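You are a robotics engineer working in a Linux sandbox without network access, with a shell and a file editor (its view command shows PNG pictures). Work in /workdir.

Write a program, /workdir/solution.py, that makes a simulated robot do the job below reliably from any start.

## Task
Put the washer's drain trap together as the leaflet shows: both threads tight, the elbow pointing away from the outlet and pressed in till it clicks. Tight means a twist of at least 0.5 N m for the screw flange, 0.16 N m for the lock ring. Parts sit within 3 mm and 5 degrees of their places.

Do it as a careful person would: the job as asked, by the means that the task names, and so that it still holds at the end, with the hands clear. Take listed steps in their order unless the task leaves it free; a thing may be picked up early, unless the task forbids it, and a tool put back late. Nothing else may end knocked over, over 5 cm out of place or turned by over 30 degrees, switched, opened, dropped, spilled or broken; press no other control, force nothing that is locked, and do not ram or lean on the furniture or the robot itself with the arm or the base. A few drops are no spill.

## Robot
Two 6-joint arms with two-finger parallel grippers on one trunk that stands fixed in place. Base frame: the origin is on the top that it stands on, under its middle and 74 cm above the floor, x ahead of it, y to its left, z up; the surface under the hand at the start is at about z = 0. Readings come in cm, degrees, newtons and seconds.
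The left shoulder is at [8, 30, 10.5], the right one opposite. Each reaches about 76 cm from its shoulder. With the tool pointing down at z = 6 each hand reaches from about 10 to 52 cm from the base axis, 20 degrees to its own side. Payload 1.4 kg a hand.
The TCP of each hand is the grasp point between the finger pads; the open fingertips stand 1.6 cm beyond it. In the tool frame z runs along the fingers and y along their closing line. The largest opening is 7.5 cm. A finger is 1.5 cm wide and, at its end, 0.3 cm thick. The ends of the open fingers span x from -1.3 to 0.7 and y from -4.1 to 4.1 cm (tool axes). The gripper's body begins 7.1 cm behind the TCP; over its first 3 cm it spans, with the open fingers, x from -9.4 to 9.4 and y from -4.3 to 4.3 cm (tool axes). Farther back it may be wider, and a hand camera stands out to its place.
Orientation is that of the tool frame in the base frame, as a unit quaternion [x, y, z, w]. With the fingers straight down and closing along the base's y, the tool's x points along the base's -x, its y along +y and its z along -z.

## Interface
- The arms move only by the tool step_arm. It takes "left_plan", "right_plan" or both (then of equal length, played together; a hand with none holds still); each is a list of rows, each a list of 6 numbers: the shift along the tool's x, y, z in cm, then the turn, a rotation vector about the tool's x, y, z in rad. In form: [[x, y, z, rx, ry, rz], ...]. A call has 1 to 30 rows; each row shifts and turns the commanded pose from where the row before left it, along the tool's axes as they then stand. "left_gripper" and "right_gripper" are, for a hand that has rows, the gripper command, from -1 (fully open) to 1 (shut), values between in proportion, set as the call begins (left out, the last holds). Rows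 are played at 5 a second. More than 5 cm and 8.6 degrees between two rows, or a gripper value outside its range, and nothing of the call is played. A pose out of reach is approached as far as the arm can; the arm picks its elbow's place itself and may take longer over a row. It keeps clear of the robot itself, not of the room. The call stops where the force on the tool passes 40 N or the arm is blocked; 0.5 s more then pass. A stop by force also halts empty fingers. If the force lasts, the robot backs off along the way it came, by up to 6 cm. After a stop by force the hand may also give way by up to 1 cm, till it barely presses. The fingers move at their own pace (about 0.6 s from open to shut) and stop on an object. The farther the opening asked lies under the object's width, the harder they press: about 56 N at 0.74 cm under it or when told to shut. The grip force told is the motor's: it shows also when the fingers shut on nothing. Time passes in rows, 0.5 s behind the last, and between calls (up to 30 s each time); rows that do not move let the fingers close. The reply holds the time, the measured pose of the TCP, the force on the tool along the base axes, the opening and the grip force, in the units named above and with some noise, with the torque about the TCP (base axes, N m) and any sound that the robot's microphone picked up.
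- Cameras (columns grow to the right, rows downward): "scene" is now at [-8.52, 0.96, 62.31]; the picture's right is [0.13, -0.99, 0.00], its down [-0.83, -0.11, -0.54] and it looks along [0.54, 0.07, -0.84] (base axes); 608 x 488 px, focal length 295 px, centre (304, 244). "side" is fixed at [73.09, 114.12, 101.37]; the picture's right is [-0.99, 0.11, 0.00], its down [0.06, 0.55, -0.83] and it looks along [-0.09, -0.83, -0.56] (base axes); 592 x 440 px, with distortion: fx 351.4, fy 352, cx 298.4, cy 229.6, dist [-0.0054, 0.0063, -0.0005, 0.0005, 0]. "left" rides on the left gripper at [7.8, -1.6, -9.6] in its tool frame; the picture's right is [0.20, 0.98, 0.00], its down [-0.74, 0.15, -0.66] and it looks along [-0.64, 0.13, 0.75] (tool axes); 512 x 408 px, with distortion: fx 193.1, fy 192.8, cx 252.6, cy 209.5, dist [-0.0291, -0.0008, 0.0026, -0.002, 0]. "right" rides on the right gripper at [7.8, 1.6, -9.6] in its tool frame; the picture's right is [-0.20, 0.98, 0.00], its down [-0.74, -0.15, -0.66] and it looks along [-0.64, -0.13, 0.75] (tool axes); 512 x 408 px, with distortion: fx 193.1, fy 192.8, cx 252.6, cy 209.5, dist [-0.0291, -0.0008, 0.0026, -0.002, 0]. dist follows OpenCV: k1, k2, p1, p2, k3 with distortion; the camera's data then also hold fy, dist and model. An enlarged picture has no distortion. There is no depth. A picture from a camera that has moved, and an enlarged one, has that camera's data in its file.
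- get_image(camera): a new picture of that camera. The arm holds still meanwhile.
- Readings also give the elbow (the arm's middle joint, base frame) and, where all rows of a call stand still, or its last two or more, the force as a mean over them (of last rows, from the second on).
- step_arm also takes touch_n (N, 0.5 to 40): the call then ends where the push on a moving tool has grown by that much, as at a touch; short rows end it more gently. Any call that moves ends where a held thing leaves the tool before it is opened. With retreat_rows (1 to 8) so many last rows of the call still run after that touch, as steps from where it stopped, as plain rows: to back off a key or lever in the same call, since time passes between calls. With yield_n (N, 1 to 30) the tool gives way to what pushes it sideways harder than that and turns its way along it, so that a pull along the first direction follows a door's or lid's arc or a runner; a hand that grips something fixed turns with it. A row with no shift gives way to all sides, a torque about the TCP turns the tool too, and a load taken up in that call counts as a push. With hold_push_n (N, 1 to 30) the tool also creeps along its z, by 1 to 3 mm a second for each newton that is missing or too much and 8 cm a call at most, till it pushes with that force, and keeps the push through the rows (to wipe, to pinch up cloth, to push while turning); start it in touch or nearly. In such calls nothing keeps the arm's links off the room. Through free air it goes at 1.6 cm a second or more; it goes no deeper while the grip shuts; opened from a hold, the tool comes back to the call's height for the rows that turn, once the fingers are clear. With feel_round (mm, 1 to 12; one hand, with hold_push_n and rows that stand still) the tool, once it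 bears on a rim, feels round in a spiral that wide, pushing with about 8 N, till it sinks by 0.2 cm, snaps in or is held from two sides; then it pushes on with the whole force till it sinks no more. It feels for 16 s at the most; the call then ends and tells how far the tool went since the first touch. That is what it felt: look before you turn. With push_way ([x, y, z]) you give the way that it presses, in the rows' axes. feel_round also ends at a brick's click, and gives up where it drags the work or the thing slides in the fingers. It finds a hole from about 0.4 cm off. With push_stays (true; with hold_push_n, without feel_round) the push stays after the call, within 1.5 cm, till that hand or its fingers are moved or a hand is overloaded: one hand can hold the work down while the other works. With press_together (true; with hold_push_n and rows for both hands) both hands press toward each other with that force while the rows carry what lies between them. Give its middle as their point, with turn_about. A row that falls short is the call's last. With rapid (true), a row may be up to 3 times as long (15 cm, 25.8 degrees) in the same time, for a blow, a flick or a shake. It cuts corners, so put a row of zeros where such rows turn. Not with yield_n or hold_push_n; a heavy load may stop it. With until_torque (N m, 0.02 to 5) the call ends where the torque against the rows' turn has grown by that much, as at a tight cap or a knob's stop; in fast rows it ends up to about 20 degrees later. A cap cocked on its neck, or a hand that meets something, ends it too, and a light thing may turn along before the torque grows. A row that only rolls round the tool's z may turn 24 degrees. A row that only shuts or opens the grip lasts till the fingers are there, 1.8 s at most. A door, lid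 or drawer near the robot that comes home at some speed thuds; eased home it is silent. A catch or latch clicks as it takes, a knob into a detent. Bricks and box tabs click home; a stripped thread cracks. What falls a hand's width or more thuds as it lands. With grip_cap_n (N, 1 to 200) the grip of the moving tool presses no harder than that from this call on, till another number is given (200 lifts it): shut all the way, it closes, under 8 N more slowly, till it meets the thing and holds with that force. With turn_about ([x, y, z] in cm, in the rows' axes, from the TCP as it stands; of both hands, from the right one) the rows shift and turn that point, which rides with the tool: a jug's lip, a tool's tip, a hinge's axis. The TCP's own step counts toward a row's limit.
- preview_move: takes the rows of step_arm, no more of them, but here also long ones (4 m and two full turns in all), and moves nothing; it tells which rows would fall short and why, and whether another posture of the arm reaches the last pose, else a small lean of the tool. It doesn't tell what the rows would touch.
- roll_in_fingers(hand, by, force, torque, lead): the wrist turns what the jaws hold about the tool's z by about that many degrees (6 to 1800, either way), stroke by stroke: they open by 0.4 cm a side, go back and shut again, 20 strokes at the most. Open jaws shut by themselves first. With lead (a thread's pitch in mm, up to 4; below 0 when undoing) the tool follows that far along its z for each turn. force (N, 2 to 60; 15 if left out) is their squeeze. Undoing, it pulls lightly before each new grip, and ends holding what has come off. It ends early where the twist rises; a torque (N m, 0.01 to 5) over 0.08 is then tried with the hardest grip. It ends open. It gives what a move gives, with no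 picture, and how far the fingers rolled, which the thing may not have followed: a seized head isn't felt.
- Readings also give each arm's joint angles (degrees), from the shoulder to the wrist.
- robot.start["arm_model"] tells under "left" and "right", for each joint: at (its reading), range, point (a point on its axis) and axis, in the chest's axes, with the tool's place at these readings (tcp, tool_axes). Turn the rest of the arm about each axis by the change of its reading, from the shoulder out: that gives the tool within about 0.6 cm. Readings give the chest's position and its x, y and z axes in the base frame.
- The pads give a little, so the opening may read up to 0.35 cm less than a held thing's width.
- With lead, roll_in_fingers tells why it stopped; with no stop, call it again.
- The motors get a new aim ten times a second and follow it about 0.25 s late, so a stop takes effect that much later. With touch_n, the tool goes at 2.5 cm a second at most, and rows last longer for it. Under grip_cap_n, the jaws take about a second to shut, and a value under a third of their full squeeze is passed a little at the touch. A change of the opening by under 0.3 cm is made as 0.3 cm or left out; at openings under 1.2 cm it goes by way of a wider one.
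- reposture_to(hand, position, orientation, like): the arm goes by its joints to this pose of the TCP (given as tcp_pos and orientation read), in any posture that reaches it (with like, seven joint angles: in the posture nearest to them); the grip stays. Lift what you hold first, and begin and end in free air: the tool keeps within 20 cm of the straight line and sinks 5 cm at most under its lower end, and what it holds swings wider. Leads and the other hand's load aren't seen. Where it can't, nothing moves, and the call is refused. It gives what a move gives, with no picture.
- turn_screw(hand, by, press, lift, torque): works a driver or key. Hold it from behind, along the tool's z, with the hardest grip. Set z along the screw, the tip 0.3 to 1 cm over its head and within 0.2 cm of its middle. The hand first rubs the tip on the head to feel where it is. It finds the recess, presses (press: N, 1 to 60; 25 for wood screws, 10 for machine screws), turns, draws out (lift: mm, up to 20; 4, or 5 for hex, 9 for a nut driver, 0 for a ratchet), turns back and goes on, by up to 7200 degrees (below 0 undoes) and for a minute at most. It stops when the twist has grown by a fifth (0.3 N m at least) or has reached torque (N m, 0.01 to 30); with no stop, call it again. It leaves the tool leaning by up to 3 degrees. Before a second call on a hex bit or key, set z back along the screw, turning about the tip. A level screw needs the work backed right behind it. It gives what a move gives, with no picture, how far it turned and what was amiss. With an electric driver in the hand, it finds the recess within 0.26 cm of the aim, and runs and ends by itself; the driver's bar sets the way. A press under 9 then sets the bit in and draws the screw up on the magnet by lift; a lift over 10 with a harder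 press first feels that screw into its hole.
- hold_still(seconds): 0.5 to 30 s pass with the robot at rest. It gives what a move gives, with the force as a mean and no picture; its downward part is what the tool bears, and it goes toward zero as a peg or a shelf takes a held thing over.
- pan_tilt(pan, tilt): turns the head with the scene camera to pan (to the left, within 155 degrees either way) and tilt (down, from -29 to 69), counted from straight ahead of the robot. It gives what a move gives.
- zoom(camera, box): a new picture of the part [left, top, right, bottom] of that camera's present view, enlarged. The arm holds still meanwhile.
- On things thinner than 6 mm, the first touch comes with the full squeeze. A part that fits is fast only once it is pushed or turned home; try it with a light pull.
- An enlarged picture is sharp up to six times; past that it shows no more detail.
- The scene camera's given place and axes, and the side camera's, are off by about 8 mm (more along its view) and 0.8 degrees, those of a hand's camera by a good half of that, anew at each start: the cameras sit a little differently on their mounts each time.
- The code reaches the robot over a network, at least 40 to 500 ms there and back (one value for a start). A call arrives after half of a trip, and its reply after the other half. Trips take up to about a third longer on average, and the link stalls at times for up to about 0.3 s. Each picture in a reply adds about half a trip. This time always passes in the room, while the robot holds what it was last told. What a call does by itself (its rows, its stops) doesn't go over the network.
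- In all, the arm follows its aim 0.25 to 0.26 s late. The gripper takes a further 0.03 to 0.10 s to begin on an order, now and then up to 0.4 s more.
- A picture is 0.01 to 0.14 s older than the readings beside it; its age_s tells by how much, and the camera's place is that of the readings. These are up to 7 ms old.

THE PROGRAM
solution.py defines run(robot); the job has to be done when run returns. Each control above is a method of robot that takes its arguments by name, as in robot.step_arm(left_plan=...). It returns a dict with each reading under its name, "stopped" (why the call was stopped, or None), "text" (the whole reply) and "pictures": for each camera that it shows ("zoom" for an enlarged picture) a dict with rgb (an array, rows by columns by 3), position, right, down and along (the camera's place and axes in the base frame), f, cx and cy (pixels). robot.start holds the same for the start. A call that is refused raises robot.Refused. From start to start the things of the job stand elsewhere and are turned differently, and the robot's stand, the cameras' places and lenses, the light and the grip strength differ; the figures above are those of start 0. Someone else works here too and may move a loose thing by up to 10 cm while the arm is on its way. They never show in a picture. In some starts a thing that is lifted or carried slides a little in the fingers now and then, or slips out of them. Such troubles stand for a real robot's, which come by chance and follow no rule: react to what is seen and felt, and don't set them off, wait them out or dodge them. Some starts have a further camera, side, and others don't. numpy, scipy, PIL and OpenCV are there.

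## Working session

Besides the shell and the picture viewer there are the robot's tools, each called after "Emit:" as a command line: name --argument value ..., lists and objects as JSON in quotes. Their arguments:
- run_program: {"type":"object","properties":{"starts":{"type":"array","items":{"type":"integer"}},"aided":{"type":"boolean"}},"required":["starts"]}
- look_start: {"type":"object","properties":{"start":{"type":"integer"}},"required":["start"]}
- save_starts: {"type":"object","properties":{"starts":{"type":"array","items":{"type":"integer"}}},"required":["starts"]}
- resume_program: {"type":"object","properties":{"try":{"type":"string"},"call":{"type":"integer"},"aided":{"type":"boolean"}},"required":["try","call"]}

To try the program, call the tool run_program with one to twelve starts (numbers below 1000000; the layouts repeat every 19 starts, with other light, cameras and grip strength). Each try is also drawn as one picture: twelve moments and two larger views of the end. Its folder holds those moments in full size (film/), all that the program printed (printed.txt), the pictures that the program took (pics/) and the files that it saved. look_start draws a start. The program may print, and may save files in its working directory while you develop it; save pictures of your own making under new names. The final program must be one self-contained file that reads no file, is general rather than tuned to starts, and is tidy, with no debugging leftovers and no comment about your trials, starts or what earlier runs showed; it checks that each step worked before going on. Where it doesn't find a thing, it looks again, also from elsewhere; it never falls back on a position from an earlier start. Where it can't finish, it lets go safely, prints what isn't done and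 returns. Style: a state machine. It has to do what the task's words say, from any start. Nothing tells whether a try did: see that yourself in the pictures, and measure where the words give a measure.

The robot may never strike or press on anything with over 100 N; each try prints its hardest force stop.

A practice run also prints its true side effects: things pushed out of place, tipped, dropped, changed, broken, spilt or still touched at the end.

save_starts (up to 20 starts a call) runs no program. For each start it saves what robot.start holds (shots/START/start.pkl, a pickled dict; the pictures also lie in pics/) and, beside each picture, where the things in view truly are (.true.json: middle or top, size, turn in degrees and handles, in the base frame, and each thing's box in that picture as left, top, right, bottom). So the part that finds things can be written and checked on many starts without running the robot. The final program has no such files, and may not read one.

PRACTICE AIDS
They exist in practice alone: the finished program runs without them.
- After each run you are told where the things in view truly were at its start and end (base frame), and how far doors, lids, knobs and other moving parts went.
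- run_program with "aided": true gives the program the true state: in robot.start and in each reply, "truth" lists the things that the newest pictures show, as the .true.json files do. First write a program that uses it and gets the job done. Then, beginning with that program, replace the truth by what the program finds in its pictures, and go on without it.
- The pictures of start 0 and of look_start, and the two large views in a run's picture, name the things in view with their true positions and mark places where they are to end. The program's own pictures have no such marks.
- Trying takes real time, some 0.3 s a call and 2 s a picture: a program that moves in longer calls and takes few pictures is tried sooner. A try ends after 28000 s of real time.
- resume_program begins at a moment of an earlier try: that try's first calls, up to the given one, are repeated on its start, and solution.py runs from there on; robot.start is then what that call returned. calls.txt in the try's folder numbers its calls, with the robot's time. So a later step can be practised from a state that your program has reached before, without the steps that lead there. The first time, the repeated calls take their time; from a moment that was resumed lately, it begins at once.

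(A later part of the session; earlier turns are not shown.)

```bash
cd /workdir; cat lib/d_things.py lib/e_arm.py
```

```text
from c_vision import *


# ------------------------------------------------------------------------------------------------------------ things
# The station's frame has its origin on the table under the pot's axis and its y along the outlet.

BOARD_TOP = .9
BOARD_X, BOARD_Y = (-15.5, 11.5), (-30., 30.)
ELBOW_PEG = (-12., -5., 2.9)


def post(x, y, radius, top, mark=1.):
    return Placed(Lathe([(0, 0, 0), (radius, 0, 0), (radius, top, mark), (0, top, 0)]), shift(x, y))


def both_sides(a, b):
    return (a, b), (-b, -a)


POT = [Lathe([(0, 2.93, 0), (4.83, 2.93, 1), (4.83, 9.25, 0), (5.7, 9.25, 1), (5.7, 9.8, 1), (4.7, 9.8, .5),
              (4.7, 10.1, 1), (4.43, 10.1, 1), (4.43, 3.3, 0), (0, 3.3, 0)]),
       Placed(Lathe([(0, 4.6, 0), (2.4, 4.6, 0), (2.4, 8.6, 1), (0, 8.6, 0)]), pose(turn(0, -90 * DEG), (0, 0, 6.5)))]
STATION = Shape(*POT,
                block(BOARD_X, BOARD_Y, (0, BOARD_TOP), .5),
                block((-6.5, 6.5), (-7.5, 7.5), (0, 2.9), .5),
                *[block((-6.5, 6.5), ys, (0, 2.8), 1) for ys in both_sides(7.55, 8.7)],
                *[block(xs, (-5, 5), (0, 2.8), 1) for xs in both_sides(6.55, 7.7)],
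                *[block((-3, 10), np.add(ys, 21), (0, 2.1), 1) for ys in both_sides(3, 4.1)],
                post(*ELBOW_PEG[:2], 1., ELBOW_PEG[2]), post(6.5, -24.5, 1.58, 2.9))


class Grip:
    """A round stretch that the fingers may take across its axis, the z of `frame`. The fingertips reach `depth` past
    the frame's origin and like to lean by `pitch` from the axis; a wall that is pinched lies `aside` of it."""

    def __init__(self, frame, width, depth, pitch=22, aside=0., step=10):
        self.width, self.centre = width, np.array([.07 - .44 * depth, 0, 1.57 - depth])
        headings, pitches = np.meshgrid(np.arange(0, 360, step), pitch + np.arange(-30, 71, 5))
        self.costs = np.abs(pitches.ravel() - pitch) / 10
        self.tools = (frame @ spin(headings.ravel() * DEG) @ shift(y=aside)
                      @ pose(turn(1, np.pi - pitches.ravel() * DEG)) @ pose(p=-self.centre))


class Part(Shape):
    """A part of the trap. Its frame is upright when it is built in, with the origin under its axis."""

    def __init__(self, name, *solids, rests, grips, force, heights, **looks):
        super().__init__(*solids, **looks)
        self.name, self.grips, self.force = name, grips, force
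        self.entry, self.release, self.seat = heights   # at which it meets the others, is let go, is home
        self.rests = np.array(rests) * DEG              # the tilts at which it lies on a flat top

    def turns(self, rest, step, leans=(0,)):
        """The ways it may lie at one of its rests, `step` apart in heading and leaning on something as told."""
        turns = []
        for lean in np.array(leans) * DEG:
            ways = np.arange(0, 2 * np.pi, 1.05 if self is ELBOW else np.pi if np.sin(rest) > .1 else 9) if lean else [0]
            for R in (rot(lean * turn(2, way)[:, 0]) @ turn(0, rest) for way in ways):
                same = self is not ELBOW and abs(R[2, 2]) > .999
                turns += list(turn(2, np.arange(0, 2 * np.pi, 9 if same else step)) @ R)
        return turns


CUP = Part('cup',
           Lathe([(0, 0, 0), (2.69, 0, -.6), (2.9, .29, -.6), (2.9, 5.55, -1), (2.85, 5.6, 1), (2.58, 5.6, 1),
                  (2.58, .3, 0), (0, .3, 0)]),
           tint='white', rests=(0, 90, 180), grips=[Grip(shift(z=5.), 5.8, .6)], force=15, heights=(10.1, 3.3, 3.3))
GASKET = Part('gasket',
              Lathe([(4.96, 0, -1), (5.63, 0, -1), (5.7, .07, -1), (5.7, .53, -1), (5.63, .6, -1), (4.96, .6, -1),
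                     (4.89, .53, -1), (4.89, .07, -1)]),
              tint='black', plain=True, rests=(0,), force=20, heights=(10.1, 10., 9.8),
              grips=[Grip(shift(z=.45), .8, .2, 10, aside) for aside in (5.3, -5.3)])
FLANGE = Part('flange',
              Lathe([(2.01, 0, 0), (4.3, 0, .6), (4.3, 1.25, 0), (5.8, 1.25, 1), (5.8, 1.56, -1), (5.72, 1.64, 1),
                     (2.77, 1.64, 0), (2.77, 3.6, 0), (2.49, 3.6, 0), (2.49, 4.7, -1), (2.39, 4.8, 1), (2.01, 4.8, 1)]),
              tint='cream', rests=(0, 180, 136), grips=[Grip(shift(z=3.), 5.5, .6)], force=40,
              heights=(10.1, 9.15, 9.15))
PIPE = Part('pipe',
            Lathe([(1.62, 0, 0), (1.87, 0, -.6), (1.97, .1, -.6), (1.97, 8.57, 0), (2.4, 8.57, 1), (2.4, 9.34, -1),
                   (2.34, 9.4, 1), (2.04, 9.4, 1), (2.04, 9.06, 0), (1.75, 9.06, -1), (1.62, 8.85, 1)]),
            tint='blue', rests=(0, 87, 180), grips=[Grip(shift(z=9.), 4.8, .45)], force=20, heights=(13.95, 5.8, 5.4))
BASKET = Part('basket',
              Lathe([(0, 0, 0), (1.24, 0, .6), (1.6, 3.4, 0), (1.95, 3.4, 1), (1.95, 3.7, 1), (1.28, 3.7, 1),
                     (1.28, .3, 0), (0, .3, 0)]),
              block((-.5, .5), (-.5, .5), (.3, 5.3)),
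              tint='green', rests=(0, 79, 135), grips=[Grip(shift(z=3.55), 3.9, .35)], force=12,
              heights=(14.8, 12., 11.))
RING = Part('lock ring',
            Lathe([(2.5, 0, 0), (2.97, .08, -.4), (2.97, 1.64, 0), (2.94, 1.64, 0), (2.36, 3.4, 1), (1.95, 3.4, 1),
                   (1.95, 2.4, .5), (2.5, 2.4, 0)]),
            tint='orange', rests=(0, 90, 180), grips=[Grip(shift(z=1.2), 5.9, .5)], force=25,
            heights=(14.8, 12.8, 12.8))
BUSH = Part('bush',
            Lathe([(1.48, 0, -.5), (1.71, 0, -.6), (1.81, .1, -.6), (1.81, 1.45, 0), (2.3, 1.45, -1), (2.3, 2.12, -1),
                   (2.22, 2.2, 1), (1.65, 2.2, -1), (1.48, 2., 1)]),
            tint='black', rests=(0, 71, 180), grips=[Grip(shift(z=1.9), 4.6, .3)], force=12,
            heights=(16.2, 15., 14.75))
HOSE_LEG = pose(turn(1, 90 * DEG), (0, 0, 4.54))
ELBOW = Part('elbow',
             Lathe([(1.1, 0, 1), (1.34, 0, -1), (1.44, .1, -1), (1.44, 2, 0), (1.8, 2, 1), (1.8, 2.53, 1),
                    (1.56, 2.53, 0), (1.56, 3.3, 0), (1.1, 3.3, 0)]),
             Bend((1.24, 0, 3.3), -X, Z, 1.24, 1.56),
             Placed(Lathe([(1.15, 1.24, 0), (1.56, 1.24, 0), (1.56, 3.8, 0), (1.55, 3.8, 0), (1.42, 4.6, 0),
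                           (1.55, 4.6, .7), (1.42, 5.3, 0), (1.55, 5.3, .7), (1.42, 6, 1), (1.15, 6, 1)]), HOSE_LEG),
             tint='grey', rests=(0, 97, -97), force=40, heights=(16.95, 14.95, 14.95),
             grips=[Grip(shift(.5, 0, 4.1), 3.12, .9, step=180), Grip(HOSE_LEG @ shift(z=3.2), 3.12, .55, 80, step=5)])
PARTS = [CUP, GASKET, FLANGE, PIPE, BASKET, RING, BUSH, ELBOW]


def hand_shape(width):
    """The gripper in the tool's frame. Of the fingers the contour shows; the rest only hides things."""
    tip = [(.68, 0, 1.57), (.68, .28, 1.57), (-.55, 0, 1.57), (-.55, .28, 1.57)]
    knee = [(.67, .76, -1.08), (.67, .08, -1.08), (-2.9, .76, -1.08), (-2.9, .1, -1.08)]
    root = [(.69, 2.19, -4.57), (.58, .21, -4.57), (-5.29, .24, -3.8), (-5.29, 2.19, -4.57),
            (.69, 2.29, -7.1), (.58, .21, -7.1), (-6.5, 2.19, -7.1), (-6.5, .21, -7.1)]
    pieces = [(tip + knee, [(0, 1), (0, 2), (1, 4), (0, 5), (2, 7), (1, 3)]), (knee + root, [(0, 4), (1, 5), (3, 6)])]
    fingers = [Hull((np.array(corners) + Y * width / 2) * [1, side, 1], lines)
               for corners, lines in pieces for side in (1, -1)]
    return Shape(*fingers, block((-9.4, -.6), (-width / 2 - 2, width / 2 + 2), (-8.4, -5.5)),
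                 block((-9.4, 1), (-4.6, 4.6), (-8.4, -6.9)), block((-7.4, -1.4), (-3, 3), (-20, -8)), plain=True)
from d_things import *


# -------------------------------------------------------------------------------------------------------------- arms

WIDEST = 7.5
FRICTION = np.array([.3, .83, .7, .8, .55, .55]) * DEG   # how far each joint trails its command
SAG = np.array([0, 0, .3, 0, 0, 0]) * DEG
SUBSETS = np.arange(1, 64)[:, None] >> np.arange(6) & 1  # every choice of joints
PLAY = np.array([.16, .03, .06, .14, .11, .14]) * DEG    # how far each link trails its motor for the gear's play,
FLEX = np.array([.11, .09, .08, .05, .15, .25])          # and what share of the motor's pull it trails besides
# Deviations of an arm's errors: joint zeros, trailing, the base's place and lean, the tool's place and turn.
ERRORS = np.r_[np.array([1, 1, 1, 2, 2, 2.5]) * DEG, [.25] * 6, [.5] * 3, [.45 * DEG] * 3, [.15] * 3, [.3 * DEG] * 3]


class Trouble(Exception):
    """A step did not work out."""


class Chain:
    """An arm's kinematics. Joints: heading, upper arm from upright, elbow, wrist pitch, wrist side, roll."""

    def __init__(self, start, side):
        model, used = start['arm_model'][side], [0, 1, 3, 4, 5, 6]
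        chest = pose(np.array(start['chest axes']).T, start['chest position'])
        points = apply(chest, np.array(model['point'])[used])
        axes = unit(np.array(model['axis'])[used] @ chest[:3, :3].T)
        tool = chest @ pose(Rotation.from_matrix(np.array(model['tool_axes']).T).as_matrix(), model['tcp'])
        wrist = points[5] + axes[5] * ((points[4] - points[5]) @ axes[5])
        self.wrist, self.base = apply(inv(tool), wrist), np.r_[points[0, :2], points[1, 2]]
        self.shoulder = norm(points[1, :2] - points[0, :2])
        self.lengths = norm(np.diff([points[1], points[2], points[3], wrist], axis=0))
        q = self.joints(tool)
        sense = np.sign((self.frames(q)[2] * axes).sum(1))
        travel = (np.array(model['range']) - np.array(model['at'])[:, None])[used] * DEG
        self.limits = np.sort(q[:, None] + sense[:, None] * travel, 1)

    def frames(self, q):
        """The tool's pose; the shoulder, elbow and both wrist points; the joints' axes."""
        H, lean = turn(2, q[..., 0]), np.cumsum(q[..., 1:4], -1)[..., None]
        out = H[..., None, :, 0]
        links = self.lengths[:, None] * (np.sin(lean) * out + np.cos(lean) * Z)
        points = self.base + np.cumsum(np.concatenate([self.shoulder * out, links], -2), -2)
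        forearm = H @ turn(1, lean[..., 2, 0])
        R = forearm @ turn(0, q[..., 4]) @ turn(2, q[..., 5])
        axes = np.stack([H[..., 2], H[..., 1], H[..., 1], H[..., 1], forearm[..., 0], R[..., 2]], -2)
        return pose(R, points[..., 3, :] - R @ self.wrist), points, axes

    def tool(self, q):
        return self.frames(q)[0]

    def joints(self, T):
        """The joint angles for tool poses; NaN where out of reach."""
        wrist = apply(T, self.wrist) - self.base
        heading = heading_of(wrist)
        M = turn(2, -heading) @ T[..., :3, :3]
        pitch = (np.arctan2(M[..., 0, 2], M[..., 2, 2]) + 1) % (2 * np.pi) - 1
        upper, fore, last = self.lengths
        r, z = norm(wrist[..., :2]) - self.shoulder - last * np.sin(pitch), wrist[..., 2] - last * np.cos(pitch)
        cos = (r * r + z * z - upper ** 2 - fore ** 2) / (2 * upper * fore)
        elbow = np.arccos(np.where(np.abs(cos) < 1, cos, np.nan))
        lean = np.arctan2(r, z) - np.arctan2(fore * np.sin(elbow), upper + fore * cos)
        return np.stack([heading, lean, elbow, pitch - lean - elbow, np.arcsin(np.clip(-M[..., 1, 2], -1, 1)),
                         np.arctan2(M[..., 1, 0], M[..., 1, 1])], -1)

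    def margin(self, q):
        """The least angle left to a joint's end."""
        return np.nan_to_num(np.minimum(q - self.limits[:, 0], self.limits[:, 1] - q).min(-1), nan=-9.)


def hand_balls(width, camera):
    """Balls (x, y, z, radius) that cover a hand, in the tool's frame."""
    balls = []
    for z, thick in ((1.42, .3), (.7, .42), (-.1, .58), (-1., .78), (-2., 1.15), (-3.2, 1.65), (-4.7, 2.2)):
        edge = -.55 - .89 * (1.57 - z) + thick / 2
        for x in np.linspace(.7 - thick / 2, edge, 2 + int((.7 - edge) / (thick + .9))):
            balls += [(x, side * (width + thick) / 2, z, thick / 2) for side in (1, -1)]
    for x in np.linspace(-.4, -8.4, 4):
        balls += [(x, side * (width / 2 + 1.1), -6.5, 1.4) for side in (1, -1)]
        balls += [(x, y, -7.7, 1.4) for y in (-3.2, 0, 3.2)]
    balls += [(-4.4, 0, z, 3.4) for z in (-10.5, -13.5, -16.5)] + [(-8.3, 0, -9.5, 2.)]
    balls += [(8.5, camera[1], -10.4, 2.), (5.2, .8 * camera[1], -11.3, 1.1), (2., .5 * camera[1], -12., 1.1)]
    return np.array(balls)


class Arm:
    """One arm. Its poses are true ones in the station's frame, as far as its errors are known."""

    def __init__(self, robot, side):
        self.robot, self.side, self.chain = robot, side, Chain(robot.start, side)
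        self.lens = robot.start['pictures'][side]
        self.command = self.read(robot.start)
        self.reply, self.q, self.play = robot.start, self.chain.joints(self.command), np.zeros(6)
        self.given_mount = self.mount = inv(self.command) @ camera_pose(self.lens)
        self.stand, self.errors = np.eye(4), np.zeros(len(ERRORS))
        self.opening, self.cast = WIDEST, np.zeros(2)
        self.load, self.hold = None, None       # the part in the hand and its pose in the tool's frame

    def read(self, reply):
        return pose(Rotation.from_quat(reply[self.side + '_orientation']).as_matrix(), reply[self.side + '_tcp_pos'])

    @property
    def width(self):
        return self.reply[self.side + '_gripper_width']

    @property
    def tool(self):
        return self.tool_at(self.q, self.trail)

    @property
    def base(self):
        return apply(self.stand, self.chain.base)

    def true_frames(self):
        """What goes before and after the nominal chain."""
        base = pose(p=self.chain.base)
        return self.stand @ base @ from_twist(self.errors[12:18]) @ inv(base), from_twist(self.errors[18:])

    @property
    def trail(self):
        return PLAY * self.play + FLEX * self.pull

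    def lag(self, trail):
        return self.errors[:6] - (1 + self.errors[6:12]) * trail

    def tool_at(self, q, trail=0.):
        before, after = self.true_frames()
        return before @ self.chain.tool(q + self.lag(trail)) @ after

    def joints_for(self, T, trail=0.):
        before, after = self.true_frames()
        return self.chain.joints(inv(before) @ T @ inv(after)) - self.lag(trail)

    def balls(self, q, width=None):
        """Centres and radii of balls round the hand and the links; the upper arm's are the last five."""
        hand = hand_balls(self.width if width is None else width, self.mount[:3, 3])
        points = self.chain.frames(q + self.lag(0.))[1]
        links = [points[..., k, None, :] + t[:, None] * (points[..., k + 1, None, :] - points[..., k, None, :])
                 for k, t in ((2, np.array([.4, .8])), (1, np.linspace(.2, 1, 5)), (0, np.linspace(0, 1, 5)))]
        links = apply(self.true_frames()[0], np.concatenate(links, -2))
        return (np.concatenate([apply(self.tool_at(q), hand[:, :3]), links], -2),
                np.r_[hand[:, 3], 3.8, 3.8, np.full(10, 4.6)])

    def note(self, reading):
        q = self.chain.joints(reading)
        self.play, self.q = np.clip(self.play + (q - self.q) / PLAY, -1, 1), q

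    def send(self, commands, opening=None, **options):
        """Plays commanded poses as rows. Returns why the robot stopped early, or None."""
        if opening is not None:
            self.opening = opening
            options[self.side + '_gripper'] = float(np.clip(1 - 2 * opening / WIDEST, -1, 1))
        pieces = []
        for a, b in zip([self.command, *commands], commands):
            step = twist_to(a, b, a[:3, 3])
            pieces.append(between(a, b, int(max(norm(step[:3]) / 4.5, norm(step[3:]) / .145)) + 1, np.zeros(3)))
        commands = np.concatenate(pieces)
        for first in range(0, len(commands), 30):
            poses = np.concatenate([[self.command], commands[first:first + 30]])
            rows = twist_to(np.eye(4), inv(poses[:-1]) @ poses[1:], np.zeros(3))
            self.reply = self.robot.step_arm(**{self.side + '_plan': rows.round(5).tolist()}, **options)
            self.note(self.read(self.reply))
            self.command = poses[-1]
            if self.reply['stopped'] or 'commanded pose is now' in self.reply['text']:
                self.command = self.read(self.reply)
                return self.reply['stopped']
        return None

    @property
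    def friction(self):
        """How far the joints trail their command; the shoulder's share grows with the hand's distance."""
        reach = norm(apply(self.chain.tool(self.q), -10 * Z)[:2] - self.chain.base[:2]) - self.chain.shoulder
        return FRICTION * [1, max(reach / 30, .3), 1, 1, 1, 1]

    @property
    def pull(self):
        """How far the joints' commands lead them."""
        return np.nan_to_num(self.chain.joints(self.command) - self.q + SAG)

    def aims(self, q):
        return self.chain.tool(np.clip(q - SAG, *(self.chain.limits + [.3 * DEG, -.3 * DEG]).T))

    def follow(self, path, touching=False, **options):
        """Moves through joint angles, leading each joint by what its friction takes."""
        friction, leads = self.friction, [self.pull]
        for step in np.diff([self.q, *path], axis=0):
            leads.append(np.clip(leads[-1] + 8 * step, -friction, friction))
        stopped = self.send(self.aims(path + leads[1:]), **options)
        if not (stopped or touching) and (np.abs(self.q - path[-1]) > friction + 1.5 * DEG).any():
            self.command = self.aims(self.q + leads[-1])
        return stopped

    def swing(self, goal, pace=3.):
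        """Moves straight in joint space, by `pace` a row at most."""
        fine = self.chain.tool(np.linspace(self.q, goal, 21))
        steps = twist_to(np.eye(4), inv(fine[:-1]) @ fine[1:], np.zeros(3))
        count = int(20 * max(norm(steps[:, :3]).max() / pace, norm(steps[:, 3:]).max() / (pace * 2.3 * DEG))) + 1
        return self.follow(np.linspace(self.q, goal, count + 1)[1:])

    def trace(self, poses, **options):
        """Moves the tool through poses."""
        most = PLAY + FLEX * self.friction
        trail = np.clip(self.trail + self.joints_for(poses[-1], self.trail) - self.q, -most, most)
        path = self.joints_for(poses, trail)
        if self.chain.margin(path).min() < -1 * DEG:
            raise Trouble('the %s arm cannot reach' % self.side)
        return self.follow(path, **options)

    def glide(self, goal, pace=1., pivot=np.zeros(3), **options):
        """Moves the tool straight to a pose, by `pace` a row at most."""
        twist = twist_to(self.tool, goal, self.tool[:3, 3])
        count = int(max(norm(twist[:3]) / pace, norm(twist[3:]) / (min(pace, 2) * 3.5 * DEG))) + 1
        return self.trace(between(self.tool, goal, count, pivot), **options)

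    def settle(self, goal, point=np.zeros(3), within=.08, tries=8):
        """Brings a point of the tool that near its goal. Each step moves few joints, best those already pulling."""
        weights = 1 / np.array([.05, .05, .09, DEG, DEG, 2 * DEG])
        for _ in range(tries):
            about, pull, friction = apply(self.tool, point), self.pull, self.friction
            miss = twist_to(self.tool, goal, about)
            if norm(miss[:2]) < within and abs(miss[2]) < 1.5 * within and norm(miss[3:5]) < 1.5 * DEG:
                break
            rates = twist_to(self.tool, self.tool_at(self.q + 1e-3 * np.eye(6), self.trail), about) / 1e-3
            J = rates * weights * SUBSETS[..., None]
            steps = np.linalg.solve(J @ J.transpose(0, 2, 1) + np.eye(6) / DEG ** 2, J @ (miss * weights)[:, None])[..., 0]
            costs = norm((steps @ rates - miss) * weights) ** 2 + norm(steps / DEG) ** 2
            step = steps[(costs + (SUBSETS * np.where(steps * pull > 0, .5, 1.5)).sum(1)).argmin()]
            way = np.sign(step)
            lead = way * np.clip(pull * way, .55 * friction, friction + .8 * DEG) + .8 * step
            self.send(self.aims(self.q + np.where(way != 0, lead, .5 * pull))[None])

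    def grip(self, opening, force=None):
        """Opens or shuts the fingers and waits for them."""
        options = {} if force is None else {'grip_cap_n': force}
        self.send(np.array([self.command] * (1 if opening else 4)), opening, **options)
```

```bash
cd /workdir; cat lib/f_scene.py
```

```text
from e_arm import *


# ------------------------------------------------------------------------------------------------------------- scene

POLE = Shape(post(1, 0, 4., 75), post(0, 0, 7.5, 6))
PEDESTAL = Shape(post(0, 0, 5.5, 14), block((-5, 5), (-11, 11), (0, 1)))
POT_ALONE = Shape(*POT, tint='grey')
POT_TOP = np.array([0, 0, 10.])
BOARD_CHROMA = np.array([.33, -.38])
# Spots on an arm's side of the table, with the elevation to look from, round by round.
LOOKOUTS = [[(-18, 10, 70), (-2, 21, 70), (-15, 25, 65)], [(-22, 0, 55), (0, 12, 45), (-6, 30, 50)],
            [(-26, 14, 60), (8, 0, 75), (-12, 36, 60), (6, 30, 70)]]
LOOSE_SLACK, ANCHORED_SLACK = spread(.15, .4 * DEG), spread(.025, .15 * DEG)


def ground(points):
    """Height of the table, the board or the gasket's rails under points."""
    x, y = points[..., 0], points[..., 1]
    on_board = (x > BOARD_X[0]) & (x < BOARD_X[1]) & (np.abs(y) < BOARD_Y[1])
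    return np.where((np.abs(x - 3.5) < 6.5) & (np.abs(np.abs(y - 21) - 3.55) < .8), 2.1, BOARD_TOP * on_board)


def rested(shape, R, place):
    """The pose of a shape that is turned by R and set down with its middle over a place."""
    T = pose(R, np.r_[place[:2], 0] - R @ shape.centre)
    skin = apply(T, shape.skin)
    return shift(z=(ground(skin) - skin[:, 2]).max()) @ T


def grounded(view, shape, T):
    """A pose moved along the line of sight until the shape rests on the ground."""
    eye, middle = view.camera[:3, 3], apply(T, shape.centre)
    for _ in range(2):
        height = apply(rested(shape, T[:3, :3], middle), shape.centre)[2]
        middle = eye + (middle - eye) * (height - eye[2]) / (middle[2] - eye[2])
    return rested(shape, T[:3, :3], middle)


def patches(views, shape, turns, places, count):
    """The places at which the views agree best on a patch of the shape's colour and size."""
    skin = shape.skin[np.linspace(0, len(shape.skin) - 1, 37).astype(int)] - shape.centre
    skin *= np.maximum(1 - .3 / norm(skin), 0)[:, None]
    scores, counts = np.zeros((len(turns), len(places))), np.full(len(places), .3)
    for view in views:
        like = cv2.GaussianBlur(view.likeness(shape.tint), (0, 0), 1.5)
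        round_it = turn(2, midpoints(14) * 2 * np.pi)[:, :, 0] @ view.camera[:3, :3].T * (shape.radius + .6)
        shown = view.shows(places + Z * 2)
        counts += shown
        for score, R in zip(scores, turns if shown.any() else []):
            middles = places[shown] + Z * (ground(places[shown]) - (skin @ R.T)[:, 2].min())[:, None]
            inner, outer = [sample(like, view.project(middles[:, None] + p)).mean(1) for p in (skin @ R.T, round_it)]
            score[shown] += inner - .7 * outer
    scores, best = scores.max(0) / counts, []
    while len(best) < count and scores.max() > .07:
        best.append(places[scores.argmax()])
        scores = np.where(norm(places - best[-1]) < shape.radius + 1, 0, scores)
    return best


def pose_at(view, part, place):
    """The best match of a part near a place, whichever way it lies."""
    fits = []
    for rest in part.rests:
        slid = [slide(view, part, rested(part, R, place), 3., .2) for R in part.turns(rest, np.pi / 8, (0, 18))]
        guesses = [grounded(view, part, T) for _, T in sorted(slid, key=lambda each: -each[0])[:8]]
        fits.append(locate([view], part, guesses, spread([.7, .7, .4], 7 * DEG), 1., .1, 3))
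    return max(fits, key=lambda found: found.evidence)


def grid(xs, ys, step):
    return np.stack(np.meshgrid(np.arange(*xs, step), np.arange(*ys, step), [0.]), -1).reshape(-1, 3)


class Scene:
    """Both arms, and what is known of the things round them."""

    def __init__(self, robot):
        self.robot, self.random = robot, np.random.default_rng(0)
        self.arms = [Arm(robot, 'left'), Arm(robot, 'right')]
        self.poses = {}             # of the parts that no hand holds, by shape
        self.station_known = False
        self.keep_above = 11.       # nothing on the table is higher; dropped once the parts are found
        self.sightings, self.built = [], []

    def other(self, arm):
        return self.arms[arm is self.arms[0]]

    # -- keeping clear

    def things(self, but=()):
        fixed = [(PEDESTAL, pose(arm.stand[:3, :3], arm.base * [1, 1, 0])) for arm in self.arms]
        fixed += [(POLE, self.arms[0].stand)] + [(STATION, np.eye(4))] * self.station_known
        return fixed + [(shape, T) for shape, T in self.poses.items() if shape not in but]

    def gaps(self, points, but=()):
        """Distances from points to the table, to the things on it and to the leaflet's side of the board."""
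        flat = points.reshape(-1, 3)
        gap = flat[:, 2] - self.keep_above
        if self.station_known:
            gap = np.minimum(gap, .95 * (BOARD_X[1] + 2 + .3 * flat[:, 2] - flat[:, 0]))
        for shape, T in self.things(but):
            near = norm(flat - apply(T, shape.centre)) < shape.radius + np.minimum(gap, 8)
            gap[near] = np.minimum(gap[near], shape.gap(apply(inv(T), flat[near])))
        return gap.reshape(points.shape[:-1])

    def clearance(self, arm, q, width=None, but=(), with_load=True, with_other=True):
        """The least gap that the arm leaves to anything, for each row of joint angles."""
        centres, radii = arm.balls(q, width)
        gap = (self.gaps(centres[:, :-5], but) - radii[:-5]).min(1)
        hand = norm(centres[:, :-12, None] - centres[:, None, -5:]) - radii[:-12, None] - radii[-5:]
        gap = np.minimum(gap, hand.min((1, 2)))
        if with_other:
            others, other_radii = self.other(arm).balls(self.other(arm).q)
            big, other_big = radii > 1, other_radii > .35
            apart = norm(centres[:, big | (radii < .16), None] - others[other_big]) - other_radii[other_big]
            gap = np.minimum(gap, (apart.min(2) - radii[big | (radii < .16)]).min(1) - 2)
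        if arm.load and with_load:
            gap = np.minimum(gap, self.gaps(apply(arm.tool_at(q) @ arm.hold, arm.load.skin[::3]), but).min(1))
        return gap

    def route(self, arm, goal, room=2.):
        """Joint waypoints to a goal that keep clear of everything, or None."""
        ends = np.array([arm.q, goal])
        tight = self.clearance(arm, ends) - .25
        places = arm.tool_at(ends)[:, :3, 3]
        for attempt in range(250):
            size = min(attempt / 60, 1.5)
            shares = [[], [.5], [.1, .9], [.15], [.85]][attempt and 1 + attempt % 4]
            vias = [arm.q + t * (goal - arm.q) + size * (self.random.normal(0, .2, 6) - [0, .35, .15, 0, 0, 0])
                    for t in shares]
            way = np.array([arm.q, *vias, goal])
            if len(vias) and arm.chain.margin(way[1:-1]).min() < 3 * DEG:
                continue
            path = np.concatenate([np.linspace(a, b, int(norm((b - a) * [1, 1, 1, .5, .4, .3]) / .05) + 2)
                                   for a, b in zip(way, way[1:])])
            away = norm(arm.tool_at(path)[:, None, :3, 3] - places)
            if (self.clearance(arm, path) > np.minimum(room, (tight + .25 * away).min(1))).all():
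                return way[1:]
        return None

    def travel(self, arm, goal):
        way = self.route(arm, goal)
        if way is None:
            self.park(self.other(arm))
            way = self.route(arm, goal)
        if way is None:
            raise Trouble('no free way for the %s arm' % arm.side)
        self.take(arm, way)

    def take(self, arm, way):
        for q in way:
            if arm.swing(q, 2. if arm.load else 3.2):
                raise Trouble('the %s arm was stopped on its way' % arm.side)

    def park(self, arm):
        """Draws an arm back to its own side."""
        goal = np.array([20 * np.sign(arm.chain.base[1]), -35, 82, 88, 0, 0]) * DEG
        way = self.route(arm, goal) if np.abs(goal - arm.q).max() > 3 * DEG else None
        self.take(arm, [] if way is None else way)

    # -- looking

    def blockers(self, arm=None):
        hands = [(hand_shape(each.width), each.tool) for each in self.arms]
        loads = [(each.load, each.tool @ each.hold) for each in self.arms if each.load]
        return hands + loads + self.things()

    def snap(self, arm, point, radius):
        """An enlarged picture of a ball, from where the arm stands."""
        local, lens = apply(inv(arm.tool @ arm.mount), point), arm.lens
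        size = np.array(lens['rgb'].shape[1::-1]) - 1.
        stretch = norm(local) / local[2]
        half = np.minimum(max(lens['f'] * radius / local[2] * stretch ** .5, 36) * np.array([1.25, 1]), size / 2)
        middle = np.clip(local[:2] / local[2] * lens['f'] + [lens['cx'], lens['cy']], half, size - half)
        picture = self.robot.zoom(camera=arm.side, box=np.r_[middle - half, middle + half].round(1).tolist())
        picture = picture['pictures']['zoom']
        arm.note(camera_pose(picture) @ inv(arm.given_mount))
        return View(picture, arm.tool @ arm.mount, LOOSE_SLACK, self.blockers(), arm.cast)

    def aim(self, arm, point, distance, elevation, azimuth=None, roll=None, radius=3., of=(), room=3.):
        """Moves an arm to where its camera sees a ball from about that distance and direction. False if it can't."""
        count, normal = 4000, self.random.normal
        R = (turn(2, heading_of(point - arm.base) + normal(0, .5, count)) @ turn(1, normal(2.8, .55, count))
             @ turn(0, normal(0, .4, count)) @ turn(2, normal(0, .9, count)) @ arm.mount[:3, :3])
        top = -.12 - radius / distance
        sight = unit(np.c_[normal(0, .15, count), top - np.abs(normal(0, .15, count)), np.ones(count)])
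        away, reach = -(R @ sight[..., None])[..., 0], distance * self.random.uniform(.85, 1.5, count)
        eyes = point + reach[:, None] * away
        q = arm.joints_for(pose(R, eyes) @ inv(arm.mount))
        cost = np.abs(np.arcsin(away[:, 2]) - elevation) / (8 * DEG) + np.abs(reach / distance - 1) * 8
        cost += .5 * norm(q - arm.q) + 3 * norm(sight[:, :2]) + (0 if roll is None else 4 * np.abs(q[:, 5] - roll))
        if azimuth is not None:
            cost += np.abs(wrap(heading_of(away) - azimuth)) * np.cos(elevation) / (12 * DEG)
        order = [k for k in np.argsort(cost) if arm.chain.margin(q[k]) > 5 * DEG][:400]
        others = [(shape, T) for shape, T in self.things(but=of) if shape is not STATION or STATION not in of]
        others.append((hand_shape(self.other(arm).width), self.other(arm).tool))
        probes, tries = point + .4 * radius * np.r_[np.eye(3), -np.eye(3)[:2]], 0
        for k in order:
            hidden = any((shape.hits(apply(inv(T), eyes[k]), apply(inv(T), probes)) < .93).any() for shape, T in others)
            if not hidden and tries < 4 and self.clearance(arm, q[k][None])[0] > room:
                way, tries = self.route(arm, q[k]), tries + 1
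                if way is not None:
                    self.take(arm, way)
                    return True
        return False

    # -- calibration

    def find_mount(self, arm):
        """Finds how the camera sits on the hand from pictures of the fingers."""
        views, hands = [], []
        for opening in (2., WIDEST):
            arm.grip(opening)
            view = self.snap(arm, apply(arm.tool, -1.2 * Z), 5.2)
            view.camera, view.slack, view.blockers = arm.given_mount, spread(.01, .05 * DEG), []
            views.append(view)
            hands.append(hand_shape(arm.width))
        eye, sight = arm.given_mount[:3, 3], unit(arm.given_mount[:3, 3])
        starts = []
        for depth in np.arange(-1.2, 1.3, .3):
            slid = [slide(view, hand, pose(p=depth * sight), 1.3, .06) for view, hand in zip(views, hands)]
            starts.append((sum(score for score, _ in slid), [T for _, T in slid]))
        starts.sort(key=lambda each: -each[0])
        found = max((fit(views, hands, np.eye(4), spread(.5, .8 * DEG), each, .1, np.zeros(3)) for _, each in starts[:3]),
                    key=lambda each: each.score)
        if found.score < .45:
            return False
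        arm.mount = inv(found.pose) @ arm.given_mount
        return True

    def see_station(self, arm, view, guesses, rough):
        """Finds the station in a view and keeps what that tells of the arm. False if it isn't found."""
        view.blockers = view.blockers[:2]
        doubt, reach = (spread(1.2, 4 * DEG), 6) if rough else (spread(.5, 1.2 * DEG), 3)
        found = locate([view], STATION, guesses, doubt, reach, .3, 6 if rough else 2, POT_TOP)
        if found.score < .55 or found.share < .25:
            return False
        view.camera = inv(found.pose) @ view.camera
        lever = np.eye(6)
        lever[:3, 3:] = np.cross(POT_TOP - apply(view.camera @ inv(arm.mount), arm.chain.wrist), np.eye(3))
        back = np.kron(np.eye(2), found.pose[:3, :3].T)
        doubt = back @ inv(found.information) @ back.T + lever @ spread(.08, .3 * DEG) @ lever.T
        self.sightings.append((arm, arm.q, arm.trail, view.camera, inv(np.linalg.cholesky(doubt))))
        board = grid((-14, 11), (-28, 29), 1.) + Z * BOARD_TOP
        board = board[(np.abs(board[:, :2]) > [9, 10]).any(1) & view.shows(board)]
        if len(board) > 150:
            arm.cast = np.median(sample(view.chroma(), view.project(board)[None])[0], 0) - BOARD_CHROMA
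        self.calibrate()
        return True

    def calibrate(self):
        """Fits the robot's stand and both arms' errors to all sightings of the station."""
        def misses(x):
            terms = [x[3:]]
            for each, errors in zip(self.arms, x[3:].reshape(2, -1)):
                each.stand, each.errors = inv(pose(turn(2, x[2]), (x[0], x[1], 0))), errors * ERRORS
                own = [sighting[1:] for sighting in self.sightings if sighting[0] is each]
                if own:
                    q, trail, cameras, whiten = map(np.array, zip(*own))
                    miss = (whiten @ twist_to(each.tool_at(q, trail) @ each.mount, cameras, POT_TOP)[..., None])[..., 0]
                    terms.append((miss / (1 + (miss ** 2).sum(1, keepdims=True) / 25) ** .25).ravel())
            return np.concatenate(terms)

        arm, q, _, camera, _ = self.sightings[0]
        station = arm.chain.tool(q) @ arm.mount @ inv(camera)
        first = np.r_[station[:2, 3], heading_of(station[:3, 0]), np.zeros(2 * len(ERRORS))]
        misses(least_squares(misses, first, method='lm', max_nfev=400).x)
        self.station_known = True

    def find_station(self, arm):
        """Looks for the pot in front of the robot, from several places if need be."""
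        for y, elevation in ((0, 55), (10, 40), (-10, 40), (0, 70)):
            if self.aim(arm, np.array([35., y, 5]), 38, elevation * DEG, radius=12, room=5):
                view = self.snap(arm, np.array([35., y, 5]), 24)
                turns = turn(2, np.arange(4) * np.pi / 2)
                for place in patches([view], POT_ALONE, turns, grid((15, 55), (-30, 30), 1.5), 4):
                    guesses = [pose(turn(2, a), place + z * unit(view.camera[:3, 3] - place))
                               for a in np.arange(48) * np.pi / 24 for z in (-2.5, 0, 2.5)]
                    if self.see_station(arm, self.snap(arm, place + POT_TOP / 2, 15), guesses, True):
                        return
        raise Trouble('the pot was not found')

    def learn(self, arm):
        """Sights the station from varied postures until the arm's errors are known."""
        side, seen = np.sign(arm.chain.base[1]), 0
        plan = [(30, 50, 0), (24, 30, 50), (24, 65, -50), (32, 25, -35), (22, 45, 20), (30, 65, 70), (24, 25, -70),
                (26, 40, 0), (28, 55, 35), (28, 35, -20)]
        for distance, elevation, roll in plan:
            if seen < 7 and self.aim(arm, POT_TOP / 2, distance, elevation * DEG, roll=side * roll * DEG, radius=9,
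                                     of=[STATION], room=4 if seen < 2 else 2):
                view = self.snap(arm, POT_TOP / 2, 15)
                seen += self.see_station(arm, view, [np.eye(4)], seen < 3)
        if seen < 4:
            raise Trouble('the %s camera does not make out the pot' % arm.side)

    # -- finding parts

    def survey(self, wanted):
        """Finds parts on the table, looking from more places while one is missing."""
        for part in wanted:
            self.poses.pop(part, None)
        self.keep_above = 11.
        for spots in LOOKOUTS:
            views = []
            for arm in self.arms:
                self.park(self.other(arm))
                for x, y, elevation in spots:
                    spot = np.array([x, y * np.sign(arm.chain.base[1]), 0.])
                    if self.aim(arm, spot, 33, elevation * DEG, radius=8, of=[STATION] + PARTS):
                        views.append(self.snap(arm, spot, 25))
            for part in sorted(wanted, key=lambda part: part.tint in ('white', 'grey')):
                if part not in self.poses:
                    self.search(part, views)
            if all(part in self.poses for part in wanted):
                break
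        self.keep_above = 0.

    def search(self, part, views):
        """Looks closely at the places where wide views suggest a part, until it is found."""
        places = grid((-36, 16), (-46, 46), 1.1)
        places = places[self.gaps_to_things(places + Z * 3.5) > 1]
        turns = [R for rest in part.rests for R in part.turns(rest, np.pi / 3)]
        for place in patches(views, part, turns, places, 3):
            found = self.inspect(part, place)
            if found:
                self.poses[part] = found.pose
                return

    def inspect(self, part, place):
        """The match of a part near a place in a close look, or None."""
        middle = place + Z * (ground(place) + 2)
        for arm in sorted(self.arms, key=lambda each: abs(norm(place - each.base) - 28)):
            if self.aim(arm, middle, 24, 58 * DEG, radius=part.radius, of=[part]):
                found = pose_at(self.snap(arm, middle, part.radius + 3.5), part, place)
                return found if found.score > .42 and found.share > .5 else None
        return None

    def gaps_to_things(self, points):
        return np.min([shape.gap(apply(inv(T), points)) for shape, T in self.things()], 0)
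```

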